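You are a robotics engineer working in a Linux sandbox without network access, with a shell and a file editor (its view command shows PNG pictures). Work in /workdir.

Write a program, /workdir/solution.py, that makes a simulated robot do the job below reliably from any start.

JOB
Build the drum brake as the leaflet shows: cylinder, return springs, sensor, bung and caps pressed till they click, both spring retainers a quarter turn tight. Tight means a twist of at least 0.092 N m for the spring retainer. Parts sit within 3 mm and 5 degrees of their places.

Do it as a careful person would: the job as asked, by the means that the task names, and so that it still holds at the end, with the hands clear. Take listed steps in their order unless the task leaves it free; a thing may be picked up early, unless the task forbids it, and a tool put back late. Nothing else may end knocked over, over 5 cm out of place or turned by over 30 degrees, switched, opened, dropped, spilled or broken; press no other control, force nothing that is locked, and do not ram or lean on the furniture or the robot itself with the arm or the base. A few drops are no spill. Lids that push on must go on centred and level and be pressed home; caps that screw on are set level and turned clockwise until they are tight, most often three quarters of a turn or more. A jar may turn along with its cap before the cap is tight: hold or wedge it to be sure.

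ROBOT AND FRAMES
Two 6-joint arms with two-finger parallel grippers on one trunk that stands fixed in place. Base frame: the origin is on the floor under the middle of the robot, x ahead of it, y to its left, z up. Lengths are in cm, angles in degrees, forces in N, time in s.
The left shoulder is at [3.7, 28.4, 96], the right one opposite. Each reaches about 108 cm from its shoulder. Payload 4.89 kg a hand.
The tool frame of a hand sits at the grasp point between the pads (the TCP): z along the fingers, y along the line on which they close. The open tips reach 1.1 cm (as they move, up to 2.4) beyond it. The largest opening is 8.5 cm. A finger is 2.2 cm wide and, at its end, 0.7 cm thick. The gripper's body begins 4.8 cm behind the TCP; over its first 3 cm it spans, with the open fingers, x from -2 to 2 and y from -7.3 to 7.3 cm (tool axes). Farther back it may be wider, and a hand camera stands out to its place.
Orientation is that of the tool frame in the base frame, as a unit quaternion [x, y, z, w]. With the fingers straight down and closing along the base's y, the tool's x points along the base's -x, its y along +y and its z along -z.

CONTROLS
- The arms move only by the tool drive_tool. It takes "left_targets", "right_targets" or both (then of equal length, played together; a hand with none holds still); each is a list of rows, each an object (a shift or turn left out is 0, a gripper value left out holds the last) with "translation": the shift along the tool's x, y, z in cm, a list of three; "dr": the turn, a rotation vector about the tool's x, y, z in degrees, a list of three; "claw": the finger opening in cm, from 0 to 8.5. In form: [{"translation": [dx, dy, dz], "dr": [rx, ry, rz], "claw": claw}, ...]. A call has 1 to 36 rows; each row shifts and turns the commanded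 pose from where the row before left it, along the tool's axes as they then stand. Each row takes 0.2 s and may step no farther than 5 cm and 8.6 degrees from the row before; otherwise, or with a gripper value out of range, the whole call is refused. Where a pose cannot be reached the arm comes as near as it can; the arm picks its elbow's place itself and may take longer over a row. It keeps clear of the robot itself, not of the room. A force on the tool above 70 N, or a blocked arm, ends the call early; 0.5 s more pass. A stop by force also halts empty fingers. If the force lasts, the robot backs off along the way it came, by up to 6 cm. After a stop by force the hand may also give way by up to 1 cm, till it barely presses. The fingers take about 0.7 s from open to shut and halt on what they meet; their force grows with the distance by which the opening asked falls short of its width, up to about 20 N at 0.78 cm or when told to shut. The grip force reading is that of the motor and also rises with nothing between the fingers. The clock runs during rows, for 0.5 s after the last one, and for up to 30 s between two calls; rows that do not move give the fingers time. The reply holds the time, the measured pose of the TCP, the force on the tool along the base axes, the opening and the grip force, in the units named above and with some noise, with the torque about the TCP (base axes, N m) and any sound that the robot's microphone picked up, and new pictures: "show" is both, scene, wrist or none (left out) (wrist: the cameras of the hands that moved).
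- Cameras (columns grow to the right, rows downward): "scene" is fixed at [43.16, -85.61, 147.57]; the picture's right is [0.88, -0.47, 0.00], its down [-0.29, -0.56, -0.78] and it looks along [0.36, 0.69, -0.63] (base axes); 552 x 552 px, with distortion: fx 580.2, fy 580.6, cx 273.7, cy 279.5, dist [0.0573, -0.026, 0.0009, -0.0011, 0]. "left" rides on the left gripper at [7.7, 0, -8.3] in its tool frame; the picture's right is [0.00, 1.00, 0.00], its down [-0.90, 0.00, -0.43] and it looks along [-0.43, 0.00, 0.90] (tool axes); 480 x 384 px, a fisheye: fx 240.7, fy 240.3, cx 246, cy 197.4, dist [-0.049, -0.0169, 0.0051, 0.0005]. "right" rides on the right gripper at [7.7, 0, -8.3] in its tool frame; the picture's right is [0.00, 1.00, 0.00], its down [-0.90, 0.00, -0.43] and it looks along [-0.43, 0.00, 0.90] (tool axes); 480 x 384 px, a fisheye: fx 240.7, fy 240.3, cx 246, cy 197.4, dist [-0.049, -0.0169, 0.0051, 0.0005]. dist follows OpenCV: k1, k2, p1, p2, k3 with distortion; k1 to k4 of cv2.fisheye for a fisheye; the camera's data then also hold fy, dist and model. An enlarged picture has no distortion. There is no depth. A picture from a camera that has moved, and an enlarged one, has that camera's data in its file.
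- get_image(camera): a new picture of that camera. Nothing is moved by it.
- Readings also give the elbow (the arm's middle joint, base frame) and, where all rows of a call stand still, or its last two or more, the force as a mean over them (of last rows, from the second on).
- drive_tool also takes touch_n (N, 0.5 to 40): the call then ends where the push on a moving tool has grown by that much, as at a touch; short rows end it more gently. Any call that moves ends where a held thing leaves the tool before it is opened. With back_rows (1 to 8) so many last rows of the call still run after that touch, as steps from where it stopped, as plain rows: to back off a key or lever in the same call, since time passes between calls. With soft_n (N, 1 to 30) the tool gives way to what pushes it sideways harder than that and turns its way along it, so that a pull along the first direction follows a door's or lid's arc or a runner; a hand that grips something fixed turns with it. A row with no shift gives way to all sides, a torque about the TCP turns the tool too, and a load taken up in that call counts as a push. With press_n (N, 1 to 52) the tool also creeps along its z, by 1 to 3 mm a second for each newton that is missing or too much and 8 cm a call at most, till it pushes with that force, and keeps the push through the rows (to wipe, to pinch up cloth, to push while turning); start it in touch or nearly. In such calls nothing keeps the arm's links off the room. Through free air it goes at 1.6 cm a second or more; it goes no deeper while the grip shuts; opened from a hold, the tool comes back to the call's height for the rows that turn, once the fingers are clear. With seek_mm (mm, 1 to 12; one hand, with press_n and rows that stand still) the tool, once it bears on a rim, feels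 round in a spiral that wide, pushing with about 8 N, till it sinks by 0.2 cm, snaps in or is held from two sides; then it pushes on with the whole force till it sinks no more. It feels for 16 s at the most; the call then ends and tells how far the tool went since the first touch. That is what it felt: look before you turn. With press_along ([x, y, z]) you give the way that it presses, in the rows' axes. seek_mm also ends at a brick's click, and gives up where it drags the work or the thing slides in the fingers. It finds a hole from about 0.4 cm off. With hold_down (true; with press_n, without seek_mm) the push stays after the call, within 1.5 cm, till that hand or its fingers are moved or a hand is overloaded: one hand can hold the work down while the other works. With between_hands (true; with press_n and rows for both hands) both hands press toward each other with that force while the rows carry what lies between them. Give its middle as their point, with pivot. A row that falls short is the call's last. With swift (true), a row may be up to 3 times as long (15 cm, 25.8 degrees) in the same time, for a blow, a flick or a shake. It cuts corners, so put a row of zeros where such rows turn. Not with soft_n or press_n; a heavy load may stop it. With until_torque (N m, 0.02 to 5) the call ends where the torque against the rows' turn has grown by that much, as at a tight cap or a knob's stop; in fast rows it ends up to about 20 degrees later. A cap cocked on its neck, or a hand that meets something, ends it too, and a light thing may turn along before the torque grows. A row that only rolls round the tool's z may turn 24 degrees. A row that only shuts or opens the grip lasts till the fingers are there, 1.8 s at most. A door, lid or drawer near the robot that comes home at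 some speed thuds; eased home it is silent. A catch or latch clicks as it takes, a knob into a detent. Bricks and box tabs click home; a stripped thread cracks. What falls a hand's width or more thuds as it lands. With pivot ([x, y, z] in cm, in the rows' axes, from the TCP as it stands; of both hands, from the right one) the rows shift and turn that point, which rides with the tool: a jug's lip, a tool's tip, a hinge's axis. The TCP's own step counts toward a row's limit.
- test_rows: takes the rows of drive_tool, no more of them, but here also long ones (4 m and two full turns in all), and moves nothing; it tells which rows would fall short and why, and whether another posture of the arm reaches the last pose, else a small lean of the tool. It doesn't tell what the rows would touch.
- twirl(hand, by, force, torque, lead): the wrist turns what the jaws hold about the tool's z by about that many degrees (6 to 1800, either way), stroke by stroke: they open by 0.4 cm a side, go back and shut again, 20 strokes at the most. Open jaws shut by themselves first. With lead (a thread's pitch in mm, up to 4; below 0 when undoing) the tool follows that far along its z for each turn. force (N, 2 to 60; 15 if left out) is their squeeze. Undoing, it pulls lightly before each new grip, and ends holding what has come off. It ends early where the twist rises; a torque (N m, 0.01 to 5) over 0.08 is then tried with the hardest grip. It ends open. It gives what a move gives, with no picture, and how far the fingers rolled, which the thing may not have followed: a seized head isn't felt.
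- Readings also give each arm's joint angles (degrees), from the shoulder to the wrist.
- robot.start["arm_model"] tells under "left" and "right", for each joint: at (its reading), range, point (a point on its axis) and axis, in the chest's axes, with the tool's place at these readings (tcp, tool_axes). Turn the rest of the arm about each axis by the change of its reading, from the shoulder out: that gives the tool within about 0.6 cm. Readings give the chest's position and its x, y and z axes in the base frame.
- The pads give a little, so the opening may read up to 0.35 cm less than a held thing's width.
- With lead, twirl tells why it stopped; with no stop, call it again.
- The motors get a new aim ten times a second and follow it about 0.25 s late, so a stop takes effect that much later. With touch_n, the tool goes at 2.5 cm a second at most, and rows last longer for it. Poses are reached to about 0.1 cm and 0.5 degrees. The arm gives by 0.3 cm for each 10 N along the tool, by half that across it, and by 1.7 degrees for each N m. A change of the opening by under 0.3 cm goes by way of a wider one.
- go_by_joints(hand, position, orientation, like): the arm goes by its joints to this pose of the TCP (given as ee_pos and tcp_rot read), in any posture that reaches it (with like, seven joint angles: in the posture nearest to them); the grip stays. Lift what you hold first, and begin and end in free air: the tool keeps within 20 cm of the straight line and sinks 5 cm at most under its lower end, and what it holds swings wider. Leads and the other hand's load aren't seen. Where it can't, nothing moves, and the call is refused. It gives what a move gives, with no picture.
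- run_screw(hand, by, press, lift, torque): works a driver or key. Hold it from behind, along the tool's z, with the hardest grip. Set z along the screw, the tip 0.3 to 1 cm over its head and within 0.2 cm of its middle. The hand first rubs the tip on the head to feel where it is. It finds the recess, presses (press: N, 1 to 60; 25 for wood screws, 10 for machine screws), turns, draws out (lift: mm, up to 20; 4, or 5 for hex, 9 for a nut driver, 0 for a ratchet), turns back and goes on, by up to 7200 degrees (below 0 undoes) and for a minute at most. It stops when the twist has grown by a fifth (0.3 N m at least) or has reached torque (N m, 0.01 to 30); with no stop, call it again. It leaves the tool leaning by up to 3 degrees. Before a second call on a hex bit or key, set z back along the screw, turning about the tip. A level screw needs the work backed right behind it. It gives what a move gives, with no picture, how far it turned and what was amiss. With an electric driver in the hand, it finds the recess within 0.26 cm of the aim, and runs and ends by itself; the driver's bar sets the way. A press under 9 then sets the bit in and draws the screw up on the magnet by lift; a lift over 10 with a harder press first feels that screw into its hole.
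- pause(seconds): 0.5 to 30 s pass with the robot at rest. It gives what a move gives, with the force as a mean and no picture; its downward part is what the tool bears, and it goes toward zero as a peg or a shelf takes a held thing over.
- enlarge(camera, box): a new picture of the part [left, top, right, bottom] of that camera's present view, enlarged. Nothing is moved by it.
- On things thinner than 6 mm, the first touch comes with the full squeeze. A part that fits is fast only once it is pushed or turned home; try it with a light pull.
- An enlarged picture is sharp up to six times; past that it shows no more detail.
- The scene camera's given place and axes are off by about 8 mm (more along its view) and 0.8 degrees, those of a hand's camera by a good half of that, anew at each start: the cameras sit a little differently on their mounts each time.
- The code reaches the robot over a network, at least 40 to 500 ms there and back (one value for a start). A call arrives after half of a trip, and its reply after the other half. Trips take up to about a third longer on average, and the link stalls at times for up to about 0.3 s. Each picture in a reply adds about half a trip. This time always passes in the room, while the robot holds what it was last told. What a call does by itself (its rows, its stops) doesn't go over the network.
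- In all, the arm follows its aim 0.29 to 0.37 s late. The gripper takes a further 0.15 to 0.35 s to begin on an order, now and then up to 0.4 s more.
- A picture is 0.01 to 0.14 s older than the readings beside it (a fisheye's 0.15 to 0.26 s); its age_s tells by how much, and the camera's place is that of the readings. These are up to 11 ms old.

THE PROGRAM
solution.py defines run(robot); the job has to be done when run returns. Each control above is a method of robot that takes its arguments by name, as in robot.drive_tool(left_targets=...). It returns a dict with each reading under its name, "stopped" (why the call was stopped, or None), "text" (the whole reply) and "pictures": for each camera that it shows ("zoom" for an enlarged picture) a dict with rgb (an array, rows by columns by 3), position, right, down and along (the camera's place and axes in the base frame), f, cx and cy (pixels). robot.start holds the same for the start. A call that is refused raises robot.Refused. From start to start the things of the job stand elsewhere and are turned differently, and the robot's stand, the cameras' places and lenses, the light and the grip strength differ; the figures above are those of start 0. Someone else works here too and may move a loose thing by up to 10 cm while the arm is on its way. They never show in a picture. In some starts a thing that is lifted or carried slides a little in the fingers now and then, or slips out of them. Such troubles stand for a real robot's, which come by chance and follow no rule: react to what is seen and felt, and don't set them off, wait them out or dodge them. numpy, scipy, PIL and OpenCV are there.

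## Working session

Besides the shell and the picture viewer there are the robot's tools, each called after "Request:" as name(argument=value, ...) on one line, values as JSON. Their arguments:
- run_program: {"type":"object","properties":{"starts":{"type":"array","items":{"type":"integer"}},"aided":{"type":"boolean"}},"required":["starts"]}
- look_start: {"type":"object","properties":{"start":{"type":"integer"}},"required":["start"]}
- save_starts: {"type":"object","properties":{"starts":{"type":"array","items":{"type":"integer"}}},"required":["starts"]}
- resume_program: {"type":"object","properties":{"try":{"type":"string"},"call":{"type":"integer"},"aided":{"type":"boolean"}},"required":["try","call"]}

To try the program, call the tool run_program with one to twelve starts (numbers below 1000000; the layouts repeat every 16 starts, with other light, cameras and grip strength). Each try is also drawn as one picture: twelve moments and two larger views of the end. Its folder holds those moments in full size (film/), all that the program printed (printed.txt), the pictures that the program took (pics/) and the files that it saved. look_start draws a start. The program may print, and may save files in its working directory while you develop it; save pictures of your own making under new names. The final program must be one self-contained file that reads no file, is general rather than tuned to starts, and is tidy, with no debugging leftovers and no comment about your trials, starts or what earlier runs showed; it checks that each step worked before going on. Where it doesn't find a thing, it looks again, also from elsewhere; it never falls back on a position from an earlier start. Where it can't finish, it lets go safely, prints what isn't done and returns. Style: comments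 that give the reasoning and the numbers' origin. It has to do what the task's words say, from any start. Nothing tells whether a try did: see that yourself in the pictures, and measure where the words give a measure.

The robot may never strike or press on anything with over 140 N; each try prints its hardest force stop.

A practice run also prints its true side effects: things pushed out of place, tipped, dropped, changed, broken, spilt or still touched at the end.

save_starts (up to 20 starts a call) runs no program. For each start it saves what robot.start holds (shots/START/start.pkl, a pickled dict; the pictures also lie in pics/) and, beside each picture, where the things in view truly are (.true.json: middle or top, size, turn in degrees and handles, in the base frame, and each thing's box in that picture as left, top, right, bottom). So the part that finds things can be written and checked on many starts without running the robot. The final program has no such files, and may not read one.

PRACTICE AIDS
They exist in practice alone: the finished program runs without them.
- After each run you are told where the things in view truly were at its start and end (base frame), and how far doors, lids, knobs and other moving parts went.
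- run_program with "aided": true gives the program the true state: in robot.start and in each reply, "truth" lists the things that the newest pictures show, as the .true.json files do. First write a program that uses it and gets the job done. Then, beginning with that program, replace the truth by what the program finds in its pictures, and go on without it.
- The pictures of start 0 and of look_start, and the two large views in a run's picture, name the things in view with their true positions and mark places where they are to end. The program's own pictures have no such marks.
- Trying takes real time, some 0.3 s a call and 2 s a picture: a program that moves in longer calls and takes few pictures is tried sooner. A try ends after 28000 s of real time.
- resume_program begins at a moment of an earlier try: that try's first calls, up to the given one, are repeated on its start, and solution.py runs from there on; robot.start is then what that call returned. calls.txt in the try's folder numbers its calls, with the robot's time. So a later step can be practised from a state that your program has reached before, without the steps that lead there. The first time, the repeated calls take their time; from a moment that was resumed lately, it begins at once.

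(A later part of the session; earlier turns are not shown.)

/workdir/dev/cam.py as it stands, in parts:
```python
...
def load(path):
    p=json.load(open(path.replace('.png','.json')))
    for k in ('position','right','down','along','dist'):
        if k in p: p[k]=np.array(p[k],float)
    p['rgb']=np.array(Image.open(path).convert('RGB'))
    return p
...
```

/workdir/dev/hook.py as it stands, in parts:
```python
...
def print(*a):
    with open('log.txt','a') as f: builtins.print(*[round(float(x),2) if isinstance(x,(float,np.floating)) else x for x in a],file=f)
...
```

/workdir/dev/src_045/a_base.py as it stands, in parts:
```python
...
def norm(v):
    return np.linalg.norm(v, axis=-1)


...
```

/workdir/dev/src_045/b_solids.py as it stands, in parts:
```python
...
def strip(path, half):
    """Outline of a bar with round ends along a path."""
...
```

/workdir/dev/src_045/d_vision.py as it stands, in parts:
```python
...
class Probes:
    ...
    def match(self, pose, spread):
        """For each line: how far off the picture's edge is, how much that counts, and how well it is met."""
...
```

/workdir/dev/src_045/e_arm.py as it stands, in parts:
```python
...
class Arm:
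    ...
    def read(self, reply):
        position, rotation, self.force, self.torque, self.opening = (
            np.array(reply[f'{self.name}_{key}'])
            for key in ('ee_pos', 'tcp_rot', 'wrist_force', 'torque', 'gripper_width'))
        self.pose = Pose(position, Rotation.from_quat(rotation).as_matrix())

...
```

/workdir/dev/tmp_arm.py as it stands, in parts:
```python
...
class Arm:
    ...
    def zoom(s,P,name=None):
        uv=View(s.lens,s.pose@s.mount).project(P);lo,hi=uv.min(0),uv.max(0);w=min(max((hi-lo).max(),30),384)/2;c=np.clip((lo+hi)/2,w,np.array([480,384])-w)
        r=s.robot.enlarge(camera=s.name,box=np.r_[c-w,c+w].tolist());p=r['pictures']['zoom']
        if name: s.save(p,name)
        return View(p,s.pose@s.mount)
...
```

Request:
run_program(starts=[117,118,119,120,121,122,123,124])

```text
start 117: the program ran to its end; ended at 2074 s after 750 calls; force stops 0; side effects: none; picture: runs/046_start117/film.png
truly, at the start (base frame, cm): brake piston middle [60.8, 24.7, 75.2], turned -138.0 degrees; brake piston middle [79.4, 28.7, 76.2], turned 72.0 degrees; silver brake shoe middle [72.0, 2.3, 75.9], turned -43.0 degrees; blue brake shoe middle [80.5, -24.4, 75.9], turned 85.0 degrees; adjuster strut middle [96.7, 26.0, 75.3], turned -135.0 degrees; yellow hold-down spring middle [66.7, -18.4, 75.1], turned 128.0 degrees; yellow hold-down spring middle [97.6, -22.7, 75.1], turned -149.0 degrees; handbrake lever middle [78.3, -59.2, 74.6], turned 96.0 degrees; adjuster pawl middle [96.7, -46.4, 75.7], turned 44.0 degrees; wheel cylinder middle [88.4, 38.0, 77.1], turned -108.0 degrees; red return spring middle [83.1, 40.2, 75.8], turned 94.0 degrees; green return spring middle [92.8, 10.7, 74.9], turned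 -97.0 degrees; spring retainer middle [69.5, -39.9, 75.4], turned -27.0 degrees; spring retainer middle [62.0, -27.3, 74.4], turned -49.0 degrees; white pivot cap middle [64.2, -42.5, 75.5], turned -60.0 degrees; white pivot cap middle [82.7, -38.6, 75.5], turned 131.0 degrees
truly, at the end (base frame, cm): brake piston middle [89.3, -8.5, 79.1], turned -91.0 degrees; brake piston middle [89.3, -3.5, 79.1], turned 90.0 degrees; silver brake shoe middle [80.0, 0.3, 79.2], turned -90.0 degrees; blue brake shoe middle [80.0, -12.4, 79.2], turned -91.0 degrees; adjuster strut middle [83.5, -6.1, 79.4], turned -90.0 degrees; yellow hold-down spring middle [79.6, 3.2, 80.4], turned 85.0 degrees; yellow hold-down spring middle [79.6, -15.2, 80.4], turned 112.0 degrees; handbrake lever middle [80.6, -12.0, 79.9], turned -90.0 degrees; adjuster pawl middle [83.8, 0.1, 79.9], turned -89.0 degrees; wheel cylinder middle [89.3, -6.0, 78.4], turned 90.0 degrees; red return spring middle [86.1, -6.0, 79.5], turned 90.0 degrees; green return spring middle [73.9, -6.0, 79.5], turned 90.0 degrees; spring retainer middle [79.7, -15.2, 82.0], turned -91.0 degrees; spring retainer middle [79.7, 3.2, 82.0], turned -135.0 degrees; white pivot cap middle [85.3, 2.3, 81.0], turned 20.0 degrees; white pivot cap middle [85.2, -14.5, 81.0], turned -156.0 degrees
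red return spring: it slipped out of the fingers
green return spring: it slipped out of the fingers
hold-down spring: it slipped out of the fingers
The brake is built.

start 118: the program ran to its end; ended at 1696 s after 641 calls; force stops 0; side effects: none; picture: runs/046_start118/film.png
truly, at the start (base frame, cm): brake piston middle [75.7, 30.1, 76.2], turned -93.0 degrees; brake piston middle [61.9, 29.5, 75.2], turned 2.0 degrees; silver brake shoe middle [70.1, 14.9, 75.9], turned 109.0 degrees; blue brake shoe middle [81.5, -18.0, 75.9], turned -81.0 degrees; adjuster strut middle [100.8, 35.6, 74.8], turned 76.0 degrees; yellow hold-down spring middle [105.3, -27.7, 75.1], turned 19.0 degrees; yellow hold-down spring middle [90.7, -40.3, 76.1], turned 36.0 degrees; handbrake lever middle [105.5, -36.0, 74.6], turned 179.0 degrees; adjuster pawl middle [85.3, -51.6, 74.3], turned -124.0 degrees; wheel cylinder middle [92.5, 41.8, 77.1], turned 48.0 degrees; red return spring middle [75.9, 46.9, 74.9], turned 3.0 degrees; green return spring middle [89.0, 23.2, 74.9], turned 157.0 degrees; spring retainer middle [60.9, -39.9, 74.4], turned -172.0 degrees; spring retainer middle [72.6, -38.3, 75.4], turned 117.0 degrees; white pivot cap middle [70.5, -50.5, 74.5], turned -115.0 degrees; white pivot cap middle [80.3, -36.7, 75.5], turned -93.0 degrees
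truly, at the end (base frame, cm): brake piston middle [89.3, 1.5, 79.1], turned 90.0 degrees; brake piston middle [89.3, -3.6, 79.1], turned -89.0 degrees; silver brake shoe middle [80.0, 5.3, 79.2], turned -90.0 degrees; blue brake shoe middle [80.0, -7.4, 79.2], turned -90.0 degrees; adjuster strut middle [83.4, -1.1, 79.4], turned -90.0 degrees; yellow hold-down spring middle [79.7, 8.2, 80.4], turned 113.0 degrees; yellow hold-down spring middle [79.6, -10.2, 80.4], turned 5.0 degrees; handbrake lever middle [80.6, -7.1, 79.9], turned -90.0 degrees; adjuster pawl middle [83.8, 5.1, 79.9], turned -89.0 degrees; wheel cylinder middle [89.3, -1.0, 78.4], turned 90.0 degrees; red return spring middle [86.1, -1.0, 79.5], turned 90.0 degrees; green return spring middle [73.9, -1.0, 79.5], turned 90.0 degrees; spring retainer middle [79.7, -10.2, 82.0], turned 128.0 degrees; spring retainer middle [79.7, 8.2, 82.0], turned 59.0 degrees; white pivot cap middle [85.2, 7.3, 81.0], turned 0.0 degrees; white pivot cap middle [85.2, -9.5, 81.0], turned -68.0 degrees
The brake is built.

start 119: the program ran to its end; ended at 1920 s after 769 calls; force stops 0; side effects: none; picture: runs/046_start119/film.png
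truly, at the start (base frame, cm): brake piston middle [68.8, 24.8, 75.2], turned 167.0 degrees; brake piston middle [64.1, 17.6, 75.2], turned 49.0 degrees; silver brake shoe middle [82.4, 13.4, 75.9], turned -104.0 degrees; blue brake shoe middle [72.5, -11.8, 75.9], turned -107.0 degrees; adjuster strut middle [81.8, 38.9, 75.8], turned -99.0 degrees; yellow hold-down spring middle [85.7, -30.5, 76.1], turned 143.0 degrees; yellow hold-down spring middle [90.8, -14.4, 75.1], turned 98.0 degrees; handbrake lever middle [111.5, -35.8, 74.6], turned -57.0 degrees; adjuster pawl middle [61.4, -30.8, 74.3], turned 88.0 degrees; wheel cylinder middle [92.7, 49.4, 75.2], turned -11.0 degrees; red return spring middle [71.2, 40.6, 75.5], turned 74.0 degrees; green return spring middle [87.4, 35.8, 75.9], turned 95.0 degrees; spring retainer middle [78.0, -30.1, 75.4], turned -74.0 degrees; spring retainer middle [65.0, -48.6, 74.4], turned -106.0 degrees; white pivot cap middle [94.1, -21.2, 74.5], turned 50.0 degrees; white pivot cap middle [80.5, -24.4, 74.5], turned -33.0 degrees
truly, at the end (base frame, cm): brake piston middle [89.3, -3.5, 79.1], turned -90.0 degrees; brake piston middle [89.3, 1.5, 79.1], turned 90.0 degrees; silver brake shoe middle [80.0, 5.3, 79.2], turned -90.0 degrees; blue brake shoe middle [80.0, -7.3, 79.2], turned -90.0 degrees; adjuster strut middle [83.4, -1.0, 79.4], turned -90.0 degrees; yellow hold-down spring middle [79.8, -10.2, 80.4], turned -131.0 degrees; yellow hold-down spring middle [79.7, 8.1, 80.4], turned -172.0 degrees; handbrake lever middle [80.6, -7.0, 79.9], turned -90.0 degrees; adjuster pawl middle [83.8, 5.1, 79.9], turned -89.0 degrees; wheel cylinder middle [89.3, -1.0, 78.4], turned -90.0 degrees; red return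 spring middle [86.1, -1.0, 79.5], turned 90.0 degrees; green return spring middle [73.9, -1.0, 79.5], turned 90.0 degrees; spring retainer middle [79.7, 8.2, 82.0], turned -178.0 degrees; spring retainer middle [79.7, -10.2, 82.0], turned -167.0 degrees; white pivot cap middle [85.3, -9.4, 81.1], turned 59.0 degrees; white pivot cap middle [85.3, 7.4, 81.0], turned 38.0 degrees
silver shoe: it is not where it was seen
The brake is built.

start 120: the program ran to its end; ended at 2173 s after 807 calls; force stops 0; side effects: none; picture: runs/046_start120/film.png
truly, at the start (base frame, cm): brake piston middle [85.9, 35.6, 76.3], turned -83.0 degrees; brake piston middle [76.8, 17.7, 75.2], turned -58.0 degrees; silver brake shoe middle [93.4, 11.4, 75.9], turned 31.0 degrees; blue brake shoe middle [81.7, -27.1, 75.9], turned -88.0 degrees; adjuster strut middle [70.5, 43.9, 74.8], turned 166.0 degrees; yellow hold-down spring middle [67.9, -5.3, 75.1], turned 175.0 degrees; yellow hold-down spring middle [99.6, -45.1, 76.1], turned 44.0 degrees; handbrake lever middle [89.0, -60.7, 74.6], turned -57.0 degrees; adjuster pawl middle [66.7, -37.5, 74.7], turned -1.0 degrees; wheel cylinder middle [86.9, 42.8, 76.1], turned -170.0 degrees; red return spring middle [95.4, 31.0, 75.5], turned 173.0 degrees; green return spring middle [105.0, 35.8, 74.9], turned 90.0 degrees; spring retainer middle [96.1, -28.9, 74.4], turned -43.0 degrees; spring retainer middle [73.1, -56.7, 74.4], turned 153.0 degrees; white pivot cap middle [92.8, -44.1, 75.5], turned -61.0 degrees; white pivot cap middle [67.1, -51.3, 74.5], turned -137.0 degrees
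truly, at the end (base frame, cm): brake piston middle [94.3, -8.5, 79.1], turned -90.0 degrees; brake piston middle [94.3, -3.5, 79.1], turned 90.0 degrees; silver brake shoe middle [85.0, 0.3, 79.2], turned -90.0 degrees; blue brake shoe middle [85.0, -12.3, 79.2], turned -90.0 degrees; adjuster strut middle [88.4, -6.0, 79.4], turned -90.0 degrees; yellow hold-down spring middle [84.7, 3.2, 80.4], turned 111.0 degrees; yellow hold-down spring middle [84.7, -15.1, 80.4], turned 111.0 degrees; handbrake lever middle [85.6, -11.9, 79.9], turned -90.0 degrees; adjuster pawl middle [88.8, 0.1, 79.9], turned -88.0 degrees; wheel cylinder middle [94.3, -6.0, 78.4], turned -90.0 degrees; red return spring middle [91.1, -6.0, 79.5], turned -90.0 degrees; green return spring middle [78.9, -6.0, 79.5], turned -90.0 degrees; spring retainer middle [84.7, 3.2, 82.0], turned -160.0 degrees; spring retainer middle [84.7, -15.2, 82.0], turned 108.0 degrees; white pivot cap middle [90.3, -14.4, 81.1], turned -75.0 degrees; white pivot cap middle [90.3, 2.4, 81.0], turned -111.0 degrees
The brake is built.

start 121: the program ran to its end; ended at 999 s after 375 calls; force stops 0; side effects: db piston0 on the floor; picture: runs/046_start121/film.png
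truly, at the start (base frame, cm): brake piston middle [87.5, 42.3, 75.2], turned 138.0 degrees; brake piston middle [100.1, 38.9, 75.3], turned 88.0 degrees; silver brake shoe middle [79.7, 14.3, 75.9], turned -84.0 degrees; blue brake shoe middle [86.8, -28.9, 75.9], turned -92.0 degrees; adjuster strut middle [82.9, 27.8, 75.8], turned 136.0 degrees; yellow hold-down spring middle [76.8, -46.8, 76.1], turned -138.0 degrees; yellow hold-down spring middle [72.4, -44.2, 76.1], turned -111.0 degrees; handbrake lever middle [86.9, -56.4, 74.6], turned 123.0 degrees; adjuster pawl middle [86.8, -42.9, 75.3], turned 170.0 degrees; wheel cylinder middle [62.2, 28.2, 76.1], turned -104.0 degrees; red return spring middle [66.4, 6.8, 74.9], turned 92.0 degrees; green return spring middle [100.2, 31.4, 74.9], turned 91.0 degrees; spring retainer middle [76.4, -56.0, 74.4], turned 41.0 degrees; spring retainer middle [63.4, -34.5, 75.0], turned -128.0 degrees; white pivot cap middle [93.4, -38.2, 75.5], turned 76.0 degrees; white pivot cap middle [62.3, -5.9, 74.5], turned -175.0 degrees
truly, at the end (base frame, cm): brake piston middle [72.3, -22.5, 1.3], turned 154.0 degrees; brake piston middle [89.3, -3.5, 79.1], turned 89.0 degrees; silver brake shoe middle [79.7, 14.3, 75.9], turned -84.0 degrees; blue brake shoe middle [86.8, -28.9, 75.9], turned -92.0 degrees; adjuster strut middle [82.9, 27.8, 75.8], turned 136.0 degrees; yellow hold-down spring middle [76.8, -46.8, 76.1], turned -138.0 degrees; yellow hold-down spring middle [72.4, -44.2, 76.1], turned -111.0 degrees; handbrake lever middle [86.9, -56.4, 74.6], turned 123.0 degrees; adjuster pawl middle [86.8, -42.9, 75.3], turned 170.0 degrees; wheel cylinder middle [89.3, -6.0, 78.4], turned -90.0 degrees; red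 return spring middle [66.4, 6.8, 74.9], turned 92.0 degrees; green return spring middle [100.2, 31.4, 74.9], turned 91.0 degrees; spring retainer middle [76.4, -56.0, 74.4], turned 41.0 degrees; spring retainer middle [63.4, -34.5, 75.0], turned -128.0 degrees; white pivot cap middle [93.4, -38.2, 75.5], turned 76.0 degrees; white pivot cap middle [62.3, -5.9, 74.5], turned -175.0 degrees
piston: it is not where it was seen
piston: it slipped out of the fingers
Stopped: no piston was found. Not fitted: piston, bung, sensor, blue shoe, silver shoe, strut, red return spring, green return spring, hold-down spring, hold-down spring, spring retainer, spring retainer, pawl, lever, pivot cap, pivot cap.

start 122: the program ran to its end; ended at 1793 s after 745 calls; force stops 0; side effects: none; picture: runs/046_start122/film.png
truly, at the start (base frame, cm): brake piston middle [66.1, 14.0, 75.2], turned 144.0 degrees; brake piston middle [75.7, 52.0, 75.2], turned -177.0 degrees; silver brake shoe middle [80.4, 23.7, 75.9], turned 96.0 degrees; blue brake shoe middle [74.1, -13.0, 75.9], turned -97.0 degrees; adjuster strut middle [95.1, 46.0, 75.5], turned 65.0 degrees; yellow hold-down spring middle [97.6, -3.7, 75.1], turned -150.0 degrees; yellow hold-down spring middle [59.4, -15.2, 75.1], turned -23.0 degrees; handbrake lever middle [87.4, -32.1, 75.6], turned 24.0 degrees; adjuster pawl middle [95.2, -19.2, 74.3], turned 9.0 degrees; wheel cylinder middle [85.5, 40.5, 77.1], turned -84.0 degrees; red return spring middle [102.5, 27.5, 74.5], turned 23.0 degrees; green return spring middle [64.8, 47.5, 75.1], turned -146.0 degrees; spring retainer middle [71.9, -44.1, 74.4], turned -27.0 degrees; spring retainer middle [75.5, -34.6, 75.4], turned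 -172.0 degrees; white pivot cap middle [97.0, -44.0, 74.5], turned 45.0 degrees; white pivot cap middle [69.1, -22.3, 74.5], turned -162.0 degrees
truly, at the end (base frame, cm): brake piston middle [89.3, 6.5, 79.1], turned 90.0 degrees; brake piston middle [89.3, 1.5, 79.1], turned -90.0 degrees; silver brake shoe middle [80.0, 10.3, 79.2], turned -90.0 degrees; blue brake shoe middle [80.0, -2.3, 79.2], turned -90.0 degrees; adjuster strut middle [83.5, 3.9, 79.4], turned -90.0 degrees; yellow hold-down spring middle [79.7, 13.1, 80.4], turned -112.0 degrees; yellow hold-down spring middle [79.7, -5.2, 80.4], turned 35.0 degrees; handbrake lever middle [80.6, -2.0, 79.9], turned -90.0 degrees; adjuster pawl middle [83.7, 10.1, 79.9], turned -89.0 degrees; wheel cylinder middle [89.3, 4.0, 78.4], turned -90.0 degrees; red return spring middle [86.1, 4.0, 79.5], turned -90.0 degrees; green return spring middle [73.9, 4.0, 79.5], turned 90.0 degrees; spring retainer middle [79.7, -5.2, 82.0], turned -88.0 degrees; spring retainer middle [79.7, 13.2, 82.0], turned -174.0 degrees; white pivot cap middle [85.2, 12.3, 81.0], turned 149.0 degrees; white pivot cap middle [85.3, -4.4, 81.0], turned 136.0 degrees
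The brake is built.

start 123: the program ran to its end; ended at 1859 s after 723 calls; force stops 0; side effects: none; picture: runs/046_start123/film.png
truly, at the start (base frame, cm): brake piston middle [65.9, 5.5, 75.2], turned -33.0 degrees; brake piston middle [59.4, 21.1, 75.2], turned 74.0 degrees; silver brake shoe middle [81.5, 6.4, 75.9], turned -109.0 degrees; blue brake shoe middle [70.0, -25.7, 75.9], turned -88.0 degrees; adjuster strut middle [74.1, 29.1, 76.5], turned 88.0 degrees; yellow hold-down spring middle [73.8, -34.9, 75.1], turned -72.0 degrees; yellow hold-down spring middle [87.8, -45.8, 76.1], turned 4.0 degrees; handbrake lever middle [76.6, -63.3, 74.6], turned -56.0 degrees; adjuster pawl middle [91.0, -23.3, 74.3], turned 61.0 degrees; wheel cylinder middle [61.2, 31.6, 76.1], turned -103.0 degrees; red return spring middle [95.9, 32.5, 75.8], turned 12.0 degrees; green return spring middle [98.0, 20.5, 74.9], turned 77.0 degrees; spring retainer middle [90.4, -33.2, 74.4], turned -108.0 degrees; spring retainer middle [61.6, -49.4, 74.4], turned 68.0 degrees; white pivot cap middle [64.3, -44.4, 75.5], turned -4.0 degrees; white pivot cap middle [73.4, -43.9, 75.5], turned -89.0 degrees
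truly, at the end (base frame, cm): brake piston middle [89.3, -8.5, 79.1], turned 90.0 degrees; brake piston middle [89.3, -13.5, 79.1], turned -90.0 degrees; silver brake shoe middle [79.9, -4.6, 79.2], turned -90.0 degrees; blue brake shoe middle [80.0, -17.3, 79.2], turned -90.0 degrees; adjuster strut middle [83.3, -11.0, 79.4], turned -90.0 degrees; yellow hold-down spring middle [76.9, -22.8, 74.7], turned 60.0 degrees; yellow hold-down spring middle [87.8, -45.8, 76.1], turned 4.0 degrees; handbrake lever middle [76.6, -63.3, 74.6], turned -56.0 degrees; adjuster pawl middle [91.0, -23.3, 74.3], turned 61.0 degrees; wheel cylinder middle [89.3, -11.0, 78.4], turned -90.0 degrees; red return spring middle [86.1, -11.0, 79.5], turned -90.0 degrees; green return spring middle [73.9, -11.0, 79.5], turned 90.0 degrees; spring retainer middle [90.4, -33.2, 74.4], turned -108.0 degrees; spring retainer middle [61.6, -49.4, 74.4], turned 68.0 degrees; white pivot cap middle [64.3, -44.4, 75.5], turned -4.0 degrees; white pivot cap middle [73.4, -43.9, 75.5], turned -89.0 degrees
hold-down spring: it slipped out of the fingers
hold-down spring: it is not where it was seen
hold-down spring: no hand can get at it
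hold-down spring: no hand can get at it
hold-down spring: no hand can get at it
hold-down spring: no hand can get at it
hold-down spring: no hand can get at it
hold-down spring: no hand can get at it
hold-down spring: no hand can get at it
hold-down spring: no hand can get at it
Stopped: the hold-down spring could not be fitted. Not fitted: hold-down spring, hold-down spring, spring retainer, spring retainer, pawl, lever, pivot cap, pivot cap.

start 124: the program ran to its end; ended at 1817 s after 742 calls; force stops 0; side effects: none; picture: runs/046_start124/film.png
truly, at the start (base frame, cm): brake piston middle [67.1, 21.6, 75.2], turned 89.0 degrees; brake piston middle [77.8, 38.8, 76.2], turned -146.0 degrees; silver brake shoe middle [90.6, 12.8, 75.9], turned -104.0 degrees; blue brake shoe middle [71.8, -19.4, 75.9], turned 48.0 degrees; adjuster strut middle [83.1, 31.0, 76.1], turned 96.0 degrees; yellow hold-down spring middle [97.1, -22.2, 75.1], turned 101.0 degrees; yellow hold-down spring middle [66.2, -40.5, 75.1], turned 72.0 degrees; handbrake lever middle [77.8, -38.9, 75.6], turned -67.0 degrees; adjuster pawl middle [95.7, -46.4, 75.5], turned -154.0 degrees; wheel cylinder middle [66.2, 35.9, 76.1], turned -129.0 degrees; red return spring middle [105.8, 30.6, 74.9], turned 93.0 degrees; green return spring middle [94.5, 29.2, 75.9], turned -80.0 degrees; spring retainer middle [87.2, -42.9, 75.4], turned 19.0 degrees; spring retainer middle [100.5, -31.2, 74.4], turned 83.0 degrees; white pivot cap middle [68.4, -53.0, 74.5], turned -76.0 degrees; white pivot cap middle [87.1, -56.8, 74.5], turned -149.0 degrees
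truly, at the end (base frame, cm): brake piston middle [94.3, -3.5, 79.1], turned 90.0 degrees; brake piston middle [94.3, -8.5, 79.1], turned -90.0 degrees; silver brake shoe middle [85.0, 0.3, 79.2], turned -90.0 degrees; blue brake shoe middle [85.0, -12.3, 79.2], turned -90.0 degrees; adjuster strut middle [88.5, -6.0, 79.4], turned -90.0 degrees; yellow hold-down spring middle [84.7, 3.1, 80.4], turned -133.0 degrees; yellow hold-down spring middle [84.6, -15.2, 80.4], turned 155.0 degrees; handbrake lever middle [85.6, -11.9, 79.9], turned -90.0 degrees; adjuster pawl middle [88.8, 0.1, 79.9], turned -88.0 degrees; wheel cylinder middle [94.3, -6.0, 78.4], turned -91.0 degrees; red return spring middle [91.1, -6.0, 79.5], turned 90.0 degrees; green return spring middle [78.9, -6.0, 79.5], turned -90.0 degrees; spring retainer middle [84.7, -15.2, 82.0], turned -6.0 degrees; spring retainer middle [84.7, 3.2, 82.0], turned -22.0 degrees; white pivot cap middle [90.3, 2.3, 81.0], turned 32.0 degrees; white pivot cap middle [90.3, -14.3, 81.0], turned -137.0 degrees
piston: it is not where it was seen
pawl: it slipped out of the fingers
The brake is built.
```

```bash
cd /workdir
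ls runs/046_start121/film; awk 'NR>=215 && NR<=290' runs/046_start121/calls.txt | cut -c1-150 | paste - - - | column -t | cut -c1-200; cat dev/hook.py | head -80; cat dev/t_build.py
```

```text
00_0s.png
01_42s.png
02_71s.png
03_115s.png
04_147s.png
05_230s.png
06_296s.png
07_427s.png
08_535s.png
09_740s.png
10_866s.png
11_999s.png
import glob,os,pickle,time,builtins,sys,traceback,json
for _f in sorted(glob.glob('/workdir/src/*.py')): exec(compile(open(_f).read(),_f,'exec'))
cv2.setNumThreads(1)
np.set_printoptions(precision=2,suppress=True,linewidth=190,legacy='1.25')
def print(*a):
    with open('log.txt','a') as f: builtins.print(*[round(float(x),2) if isinstance(x,(float,np.floating)) else x for x in a],file=f)
import re as _re
START=int(_re.search(r'start(\d+)',os.getcwd())[1])
LIMIT=globals().get('LIMIT',5000);TAG=['v'];_N=[0];_look=Arm.look
def _l(self,points):
    v=_look(self,points);v.name=f'{_N[0]:03d}_{TAG[0]}_{sys._getframe(1).f_code.co_name}_{self.name}';_N[0]+=1
    pickle.dump(dict(rgb=v.rgb,f=v.f[0],cx=v.c[0],cy=v.c[1],cast=v.cast,eye=(v.eye.p,v.eye.R),tool=(self.pose.p,self.pose.R),hands=[(float(a.opening),a.pose.p,a.pose.R) for a in (self,self.other)]),open(v.name+'.pkl','wb'))
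    return v
Arm.look=_l
class Counted:
    def __init__(s,r): s.r=r;s.n=0;s.start=r.start;s.Refused=r.Refused;s.last=r.start
    def __getattr__(s,k):
        def f(**a):
            out=getattr(s.r,k)(**a);s.n+=1
            if 'time_s' in out: s.last=out
            if out.get('truth'): s.truth=out['truth']
            h=out.get('heard','');st=out.get('stopped')
            if h or st and 'as was asked' not in st: print('  ##',s.n,out.get('time_s'),h,str(st)[:110],out.get('left_gripper_width'),out.get('right_gripper_width'))
            if out.get('time_s',0)>LIMIT: raise Stop
            return out
        return f
def P2(p): return (p.p,p.R)
def plain(p): return (KINDS.index(p.kind),p.pose.p,p.pose.R,p.score,p.seated)
def unplain(t):
    p=Part(KINDS[t[0]],Pose(t[1],t[2]),t[3]);p.seated=t[4];return p
def state(eyes): return dict(mounts=[P2(a.mount) for a in eyes.arms],casts=[a.cast for a in eyes.arms],brake=P2(eyes.bench.brake),leaflet=P2(eyes.bench.leaflet),parts=[plain(p) for p in eyes.bench.parts])
TN={'brake piston':'piston','silver brake shoe':'silver shoe','blue brake shoe':'blue shoe','adjuster strut':'strut','yellow hold-down spring':'hold-down spring','handbrake lever':'lever','adjuster pawl':'pawl','white pivot cap':'pivot cap'}
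def truth(s): return json.load(open(glob.glob(f'/workdir/shots/{s%16}/pics/*scene*.true.json')[0]))['things']
log=print
_run=run
class Stop(BaseException): pass
def run(robot):
  global ROBOT
  try:
    ROBOT=robot=Counted(robot)
    if RESUME: robot.n=RESUME[1]
    _run(robot)
  except Stop: pass
  except Exception: print(traceback.format_exc())
  import resource;print('== END',robot.n,robot.last['time_s'],'cpu',time.process_time(),'MB',resource.getrusage(0).ru_maxrss//1000)
if RESUME:
    def finit(F,A):
        st=pickle.load(open(f'/workdir/runs/{RESUME[0]}/state{RESUME[1]}.pkl','rb'))
        F.arms=A;F.tight={};F.ears=A[0].ears;F.eyes=e=Eyes.__new__(Eyes);e.arms=A
        for a,m,c in zip(A,st['mounts'],st['casts']): a.mount=Pose(*m);a.cast=c
        F.bench=e.bench=Bench(Pose(*st['brake']),Pose(*st['leaflet']));e.bench.parts=[unplain(t) for t in st['parts']];e.bench.update();e.swept=[],[]
    Fitter.__init__=finit;Eyes.take_stock=lambda s:None
_fit=Fitter.fit
def fit(F,kind,seat):
    if any(p.seated and p.kind is kind and norm(p.middle-seat(kind.body.centre))<1 for p in F.bench.parts): return
    TAG[0]=kind.name.replace(' ','')[:7]
    pickle.dump(state(F.eyes),open(f'state{ROBOT.n}.pkl','wb'));print('==',kind.name,ROBOT.n,ROBOT.last.get('time_s'),'pic',_N[0])
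    if kind.name==STOP: raise Stop
    _fit(F,kind,seat)
Fitter.fit=fit
_att=Fitter.attempt
def att(F,plan,**k):
    try: return _att(F,plan,**k)
    except Trouble as t: print('!! TROUBLE',ROBOT.n,ROBOT.last['time_s'],'pic',_N[0],[f.name for f in traceback.extract_tb(t.__traceback__)[2:]],[a.pose.p for a in F.arms],'truly',truly(plan.kind));raise
Fitter.attempt=att
_follow=Eyes.follow
def follow(self,lead):
    p=_follow(self,lead);print('  follow',_N[0]-2,lead.kind.name[:8],lead.score,'->',p.kind.name[:8],p.score,p.middle,p.pose.z[2]);return p
Eyes.follow=follow
_sw=Eyes.sweep
def sw(self,*a): print('  sweep',_N[0]);return _sw(self,*a)
Eyes.sweep=sw
_init=Arm.__init__
def init(self,robot,name,ears):
    if RESUME:
        last=robot.start;robot.start=pickle.load(open(f'/workdir/dev/start{START}.pkl','rb'));_init(self,robot,name,ears);robot.start=last
        if 'time_s' not in robot.last: robot.pause(seconds=.5)
        self.read(robot.last)
    else:
        pickle.dump(dict(robot.start),open(f'/workdir/dev/start{START}.pkl','wb'));_init(self,robot,name,ears)
Arm.__init__=init

def truly(kind):
    if not ROBOT.start.get('truth'): return ''
    t=ROBOT.get_image(camera='scene').get('truth');t=t['things'] if isinstance(t,dict) else t
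    return [x['centre'] for x in t if TN.get(x['name'],x['name'])==kind.name]
_r0=_run
def _run(robot):
    _r0(robot)
    if robot.start.get('truth'):
        t=robot.get_image(camera='scene').get('truth');t=t['things'] if isinstance(t,dict) else t
        print('   tilts',[(x['name'][-8:],x['tilt']) for x in t if x['tilt'] not in(0,90)])bash: column: command not found
```

View /workdir/runs/046_start121/film.png

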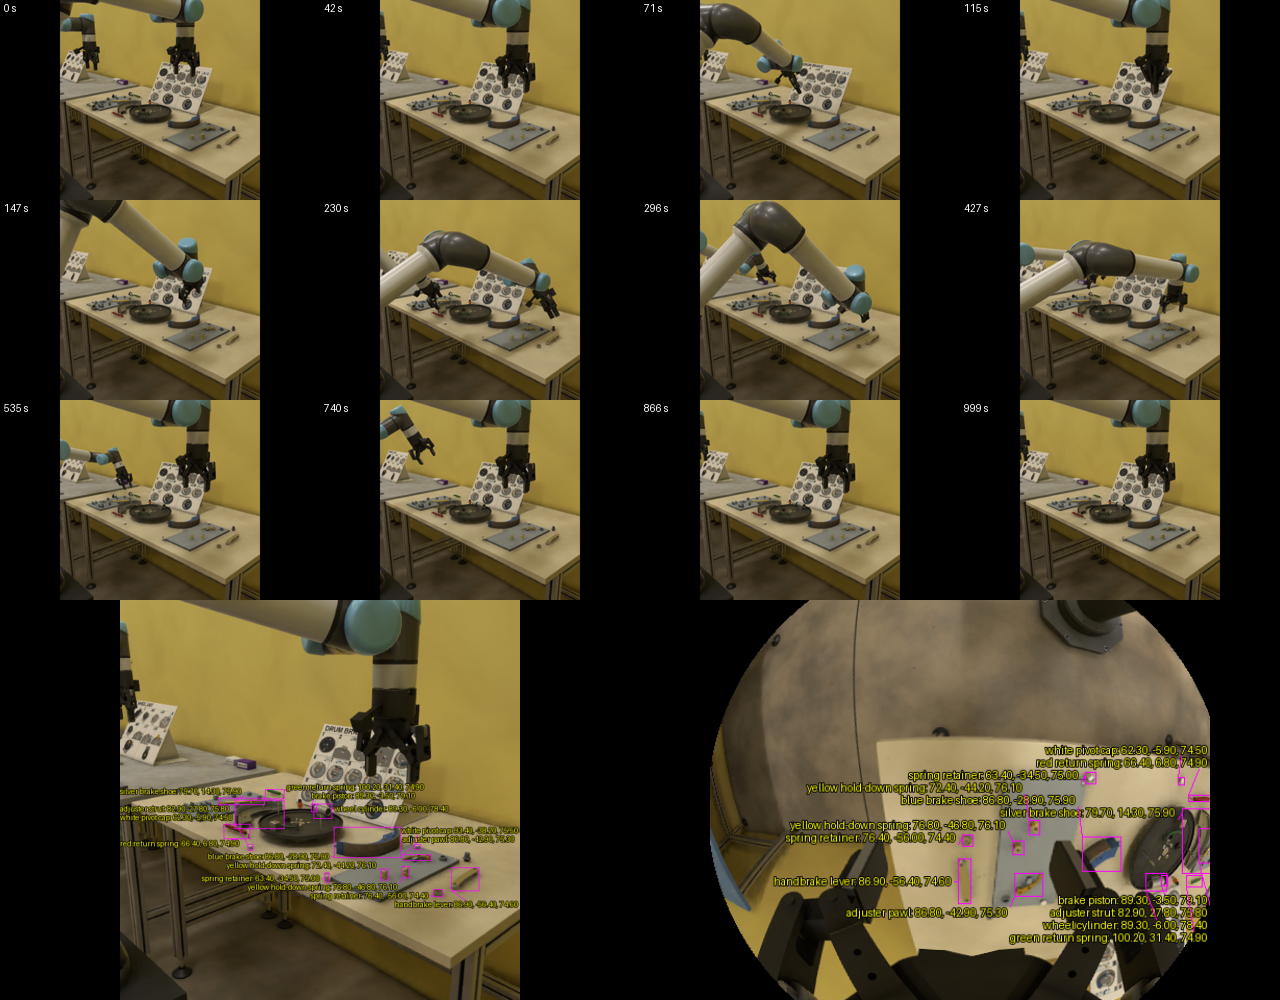

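```bash
cd /workdir && python - <<'E'
import json,glob,numpy as np
np.set_printoptions(precision=1,suppress=True)
calls=[l.split() for l in open('runs/046_start121/calls.txt')]
print(calls[0],calls[1])
en=[c for c in calls if c[-1]=='enlarge']
fs=sorted(glob.glob('runs/046_start121/pics/*zoom.json'))
print(len(en),len(fs))
for c,f in zip(en,fs):
    if 440<float(c[1])<800:
        j=json.load(open(f));p=np.array(j['position']);a=np.array(j['along'])
        print(c[0],c[1],f[-13:-5],p,'hits76',p+a*(76-p[2])/a[2])
E
```

```text
['1', '3.0', 's', 'drive_tool'] ['2', '5.5', 's', 'drive_tool']
155 155
159 441.9 195_zoom [ 58.3 -12.8  89.3] hits76 [62.6  1.  76. ]
161 446.7 197_zoom [73.  -6.2 87.4] hits76 [54.1 -2.9 76. ]
163 452.0 200_zoom [ 69.6 -29.5  89.5] hits76 [ 52.4 -28.7  76. ]
165 456.0 202_zoom [ 61.8 -45.1  87.3] hits76 [ 60.9 -27.   76. ]
168 469.8 205_zoom [62.  38.2 88.2] hits76 [62.2 27.3 76. ]
176 494.3 214_zoom [82.7  5.2 97. ] hits76 [79.7 -4.3 76. ]
177 494.8 215_zoom [ 80.2 -17.4  97. ] hits76 [80.2 -4.  76. ]
180 503.9 219_zoom [87.2  3.9 90.5] hits76 [91.4 -9.2 76. ]
190 521.1 229_zoom [84.5  3.1 91.2] hits76 [ 93.4 -20.9  76. ]
192 527.3 231_zoom [ 80.8 -12.5  91.1] hits76 [98.7  6.1 76. ]
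194 535.6 234_zoom [98.4 50.8 86.9] hits76 [100.   39.8  76. ]
201 557.6 241_zoom [81.9  5.5 97.2] hits76 [80.3 -4.5 76. ]
202 558.0 242_zoom [ 80.8 -17.6  96.3] hits76 [80.7 -4.6 76. ]
205 567.3 246_zoom [89.2 11.6 87.6] hits76 [89.2 -5.2 76. ]
221 611.6 263_zoom [84.5  5.6 92. ] hits76 [ 93.9 -19.6  76. ]
223 617.9 265_zoom [80.9 -9.9 91.8] hits76 [99.8  9.8 76. ]
225 625.6 267_zoom [81.  49.4 88.8] hits76 [85.9 43.8 76. ]
228 630.8 271_zoom [82.7 51.8 87.8] hits76 [95.2 36.4 76. ]
230 635.2 273_zoom [79.6 35.9 88. ] hits76 [96.6 44.7 76. ]
232 641.9 275_zoom [ 87.2  49.3 115.7] hits76 [97.4 55.1 76. ]
234 644.8 277_zoom [ 87.3  35.6 115.8] hits76 [98.7 56.2 76. ]
236 650.1 279_zoom [78.8 39.8 89.7] hits76 [83.3 54.  76. ]
238 655.2 281_zoom [91.2 52.6 88.2] hits76 [73.7 43.6 76. ]
240 665.7 284_zoom [77.9 53.7 88.5] hits76 [82.1 47.7 76. ]
247 688.2 291_zoom [82.   5.6 95.7] hits76 [80.3 -3.7 76. ]
248 688.7 292_zoom [ 81.1 -19.2  98.1] hits76 [81.2 -5.2 76. ]
254 706.1 299_zoom [ 61.3 -17.9  88.3] hits76 [ 81.  -26.3  76. ]
257 716.8 302_zoom [ 68.7 -32.6  88.1] hits76 [ 76.9 -16.3  76. ]
259 724.3 304_zoom [ 71.5 -14.8 116.2] hits76 [ 83.1 -35.9  76. ]
261 727.3 306_zoom [ 71.3 -28.8 116. ] hits76 [ 81.6 -34.6  76. ]
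264 740.3 310_zoom [ 61.5   7.1 115.7] hits76 [83.1 21.3 76. ]
266 744.0 312_zoom [ 89.4   6.8 115.6] hits76 [111.3  21.2  76. ]
268 747.4 314_zoom [ 89.3  26.1 115.8] hits76 [111.3  40.6  76. ]
270 750.8 316_zoom [ 89.4  44.9 115.8] hits76 [110.8  59.3  76. ]
272 754.5 318_zoom [ 61.4  45.2 115.7] hits76 [83.2 59.4 76. ]
274 757.9 320_zoom [ 61.2  26.1 115.6] hits76 [83.  40.3 76. ]
277 768.7 323_zoom [ 61.9 -18.6 116.1] hits76 [ 83.7 -33.3  76. ]
279 772.6 325_zoom [ 90.  -18.9 116.2] hits76 [111.9 -33.1  76. ]
281 776.0 327_zoom [ 89.9 -37.7 116.2] hits76 [112.1 -52.3  76. ]
283 779.3 330_zoom [ 89.8 -56.7 116. ] hits76 [111.4 -70.9  76. ]
285 783.1 332_zoom [ 61.8 -56.9 116.1] hits76 [ 84.  -71.5  76. ]
287 786.5 334_zoom [ 61.9 -38.  116.1] hits76 [ 83.8 -52.4  76. ]
289 793.2 336_zoom [ 81.5 -43.3  89.6] hits76 [ 93.6 -55.1  76. ]
```

```bash
cd /workdir && sed -n 240,256p runs/046_start121/calls.txt; python - <<'E'
import cv2,numpy as np
ims=[cv2.resize(cv2.imread(f'runs/046_start121/pics/{n}_zoom.png'),(400,400)) for n in (291,292,299,302,304,306)]
cv2.imwrite('pics/s121.png',np.vstack([np.hstack(ims[:3]),np.hstack(ims[3:])]))
E
```

```text
240 665.7 s enlarge
241 668.0 s drive_tool
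242 669.4 s drive_tool
243 671.3 s drive_tool
244 673.7 s drive_tool
245 681.2 s drive_tool
246 687.9 s drive_tool
247 688.2 s enlarge
248 688.7 s enlarge
249 694.7 s drive_tool
250 699.7 s drive_tool
251 701.0 s drive_tool
252 703.0 s drive_tool
253 705.8 s drive_tool
254 706.1 s enlarge
255 712.4 s drive_tool
256 716.4 s drive_tool
```

View /workdir/pics/s121.png

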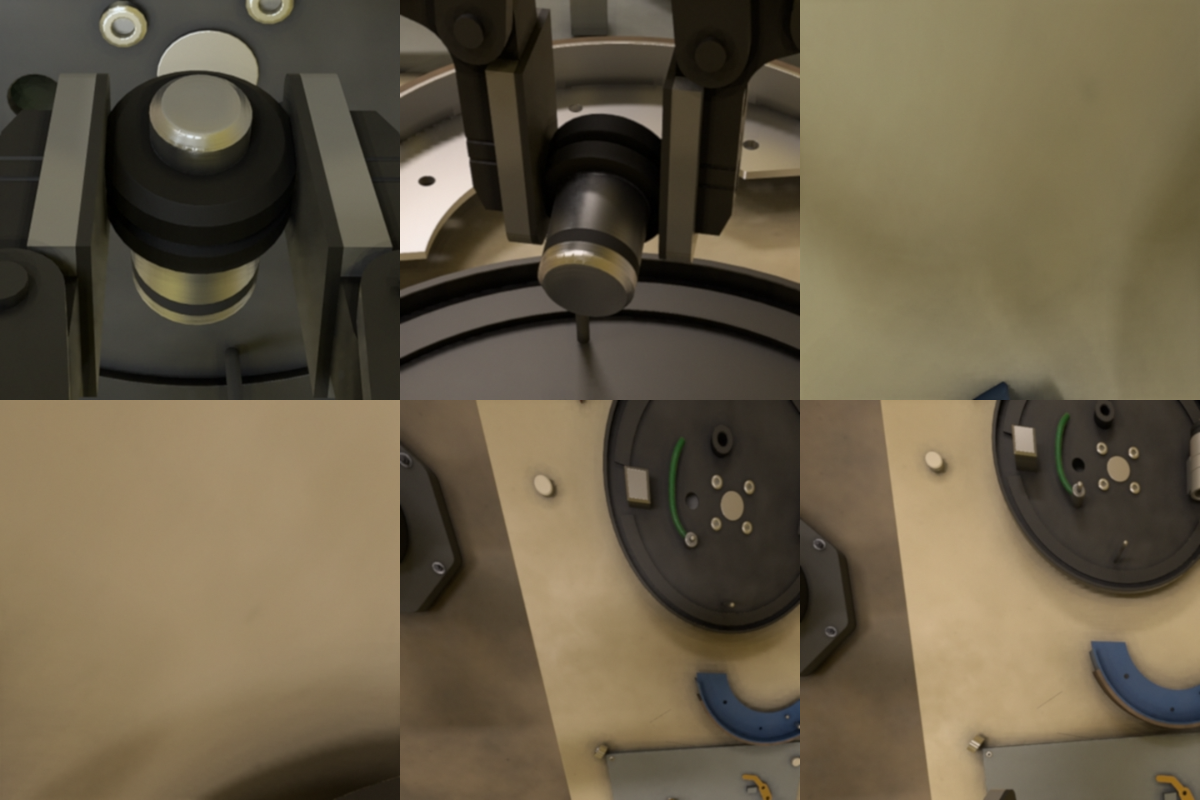

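```bash
cd /workdir && cat > dev/slips.py <<'E'
import glob,re,sys,numpy as np
np.set_printoptions(precision=1,suppress=True)
num=r'[-\d.e]+'
for f in sorted(glob.glob('runs/0*/log.txt')):
    if f[5:8]<(sys.argv[1] if len(sys.argv)>1 else '037'): continue
    L=open(f).read().splitlines()
    for i,l in enumerate(L):
        if l.endswith('slipped out of the fingers') and L[i-1].startswith('!!'):
            kind=l.split(':')[0];t=L[i-1]
            st=re.search(r"\['(\w+)'",t)[1]
            ps=[np.array([float(x) for x in m.split(',')]) for m in re.findall(r'array\(\[([^\]]*)\]',t)]
            p=min(ps,key=lambda q:q[2])
            end=None;n=0
            for m in L[i+1:]:
                if m.startswith('  pre') or m.startswith('==') or m.startswith('!!'): break
                g=re.match(r'  follow .*-> (.*?) (-?[\d.]+) \[([^\]]*)\]',m)
                if g:
                    n+=1
                    if g[1].strip()==kind[:8].strip() and float(g[2])>.45: end=np.array([float(x) for x in g[3].split()])
            print(f[5:8],f[14:-8].rjust(3),kind[:10].ljust(10),st.ljust(9),p,end,'' if end is None else round(np.linalg.norm((end-p)[:2]),1),n,'thud'*('thud' in L[i-2]))
E
python dev/slips.py; grep -n "BRAKE_TOP\|WORK_HEIGHT" src/*.py | head
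```

```text
038  57 pawl       inspect   [76.9  9.8 87. ] [87.2  7.2 74.6] 10.7 2 
038  59 wheel cyli pick      [61.3 31.2 80.9] [61.6 32.1 76.1] 1.0 1 
038  59 piston     pick      [67.3  4.8 80.1] [67.   5.  75.3] 0.4 1 
038  61 bung       bring     [75.8 -1.6 87.8] [ 66.3 -18.6  75. ] 19.4 3 
038  61 pivot cap  inspect   [ 85.5 -27.   83.5] [ 69.  -15.2  74.7] 20.3 6 
038  63 sensor     bring     [79.  -1.3 86.7] [78.8  2.2 77.9] 3.5 2 
038  63 sensor     inspect   [ 73.5 -11.   89.8] None  1 thud
039  64 wheel cyli inspect   [100.4  30.1  80.6] [102.8  29.7  75.2] 2.4 1 
039  64 pawl       pick      [ 89.  -38.5  80.5] [ 89.4 -36.3  75.3] 2.2 1 
039  65 red return pick      [68.5 35.7 81. ] [67.8 40.4 74.5] 4.7 2 
039  68 piston     pick      [73.3 38.4 79.5] [74.2 37.8 75.3] 1.1 1 
039  68 red return inspect   [82.9 14.1 87.2] [86.1 10.8 74.8] 4.6 2 
040  71 wheel cyli inspect   [65.6  7.  87. ] [62.7 13.5 75.2] 7.1 2 
040  74 piston     inspect   [76.2 43.  83.9] [77.9 47.8 77.1] 5.1 2 
040  74 red return inspect   [82.3  9.7 88.9] [95.2 14.3 74.4] 13.7 2 
040  74 pivot cap  inspect   [ 86.4 -16.1  85.6] [ 83.3 -22.7  74.8] 7.3 2 
040  75 bung       inspect   [ 90.7 -42.1  84.3] [ 89.7 -47.2  75.9] 5.2 3 
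040  75 red return inspect   [88.1 13.  84.6] [87.6 12.8 74.6] 0.5 1 
040  75 green retu inspect   [87.5  5.9 88.6] [91.   8.7 75. ] 4.5 1 
042  89 piston     inspect   [89.3 18.7 84.4] [94.9 19.1 75.2] 5.7 1 
042  89 piston     inspect   [ 71.2 -19.1  87.2] [ 70.6 -23.1  75.2] 4.0 2 
042  89 piston     pick      [ 71.1 -24.6  80.2] [ 70.6 -22.9  75.3] 1.8 1 
042  91 bung       bring     [ 76.5 -11.1  87.7] [ 78.1 -13.3  78.2] 2.8 2 
042  91 blue shoe  inspect   [ 69.5 -28.3  87. ] [ 69.9 -25.2  76. ] 3.1 1 
043  93 piston     inspect   [66.2 19.3 84.2] [62.5 18.7 75.3] 3.7 2 thud
043  99 green retu inspect   [82.6 19.5 87.3] [84.8 23.9 74.8] 4.9 1 thud
044 101 pawl       inspect   [ 87.3 -23.   84.6] [ 99.8 -29.7  74.6] 14.1 2 
044 101 lever      inspect   [ 80.4 -42.3  83.8] [ 79.6 -53.5  74.8] 11.2 2 
044 102 bung       bring     [76.3 -0.9 84.2] [77.8 -5.9 78.2] 5.2 2 
044 102 pivot cap  inspect   [ 78.9 -11.8  87. ] [ 83.9 -23.4  74.8] 12.7 4 
044 103 piston     inspect   [70.4 18.3 84.2] [69.6 21.9 75.2] 3.6 2 
044 103 silver sho inspect   [86.3 17.2 86.7] [86.2 16.8 76. ] 0.5 1 
044 103 strut      pick      [82.2 40.4 80.5] [82.  38.9 75.8] 1.5 1 
044 103 red return pick      [71.9 44.3 80.3] [71.4 40.7 75.5] 3.6 1 
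044 103 spring ret pick      [ 77.9 -30.   80.4] [ 78.5 -29.4  75. ] 0.8 1 
044 103 pawl       inspect   [ 70.5 -19.3  85. ] [ 66.4 -19.1  74.3] 4.2 1 
044 104 sensor     inspect   [79.9  5.  88.2] [76.2 11.2 74.8] 7.2 2 thud
044 104 red return pick      [93.7 31.3 80.8] [95.4 30.7 75.5] 1.8 1 
044 104 pivot cap  inspect   [ 88.7 -25.8  85. ] [ 89.9 -30.4  74.5] 4.8 2 
044 105 piston     inspect   [89.6 19.4 84.4] [99.9 19.7 75.3] 10.3 2 
044 105 strut      inspect   [81.8 12.8 86.1] [81.3 17.7 75.1] 4.9 2 
044 105 red return pick      [66.3  6.9 80.3] [69.   7.  74.5] 2.7 1 
044 105 pawl       inspect   [ 84.3 -25.7  84.6] [ 83.  -33.2  74.3] 7.6 2 
044 105 pawl       inspect   [ 82.5 -23.   86.2] [ 85.3 -23.1  74.3] 2.9 2 
src/c_shapes.py:118:BRAKE_TOP = Body([rod(5.4 * Z, 5.45 * Z, PLATE_RADIUS)])
src/f_calibration.py:5:WORK_HEIGHT = 77  # about that of a plate on a bench; it only aims the first look
src/f_calibration.py:44:    sky = Relief.level(WORK_HEIGHT + 15)
src/f_calibration.py:48:        middle = np.array([82, aside * arm.side, WORK_HEIGHT])
src/h_bench.py:39:        self.skyline = Relief.level(self.level + 5).plus([(LEAFLET, leaflet), (BRAKE_TOP, brake)])
src/k_work.py:431:        arm.park(Relief.level(WORK_HEIGHT + 15))
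```

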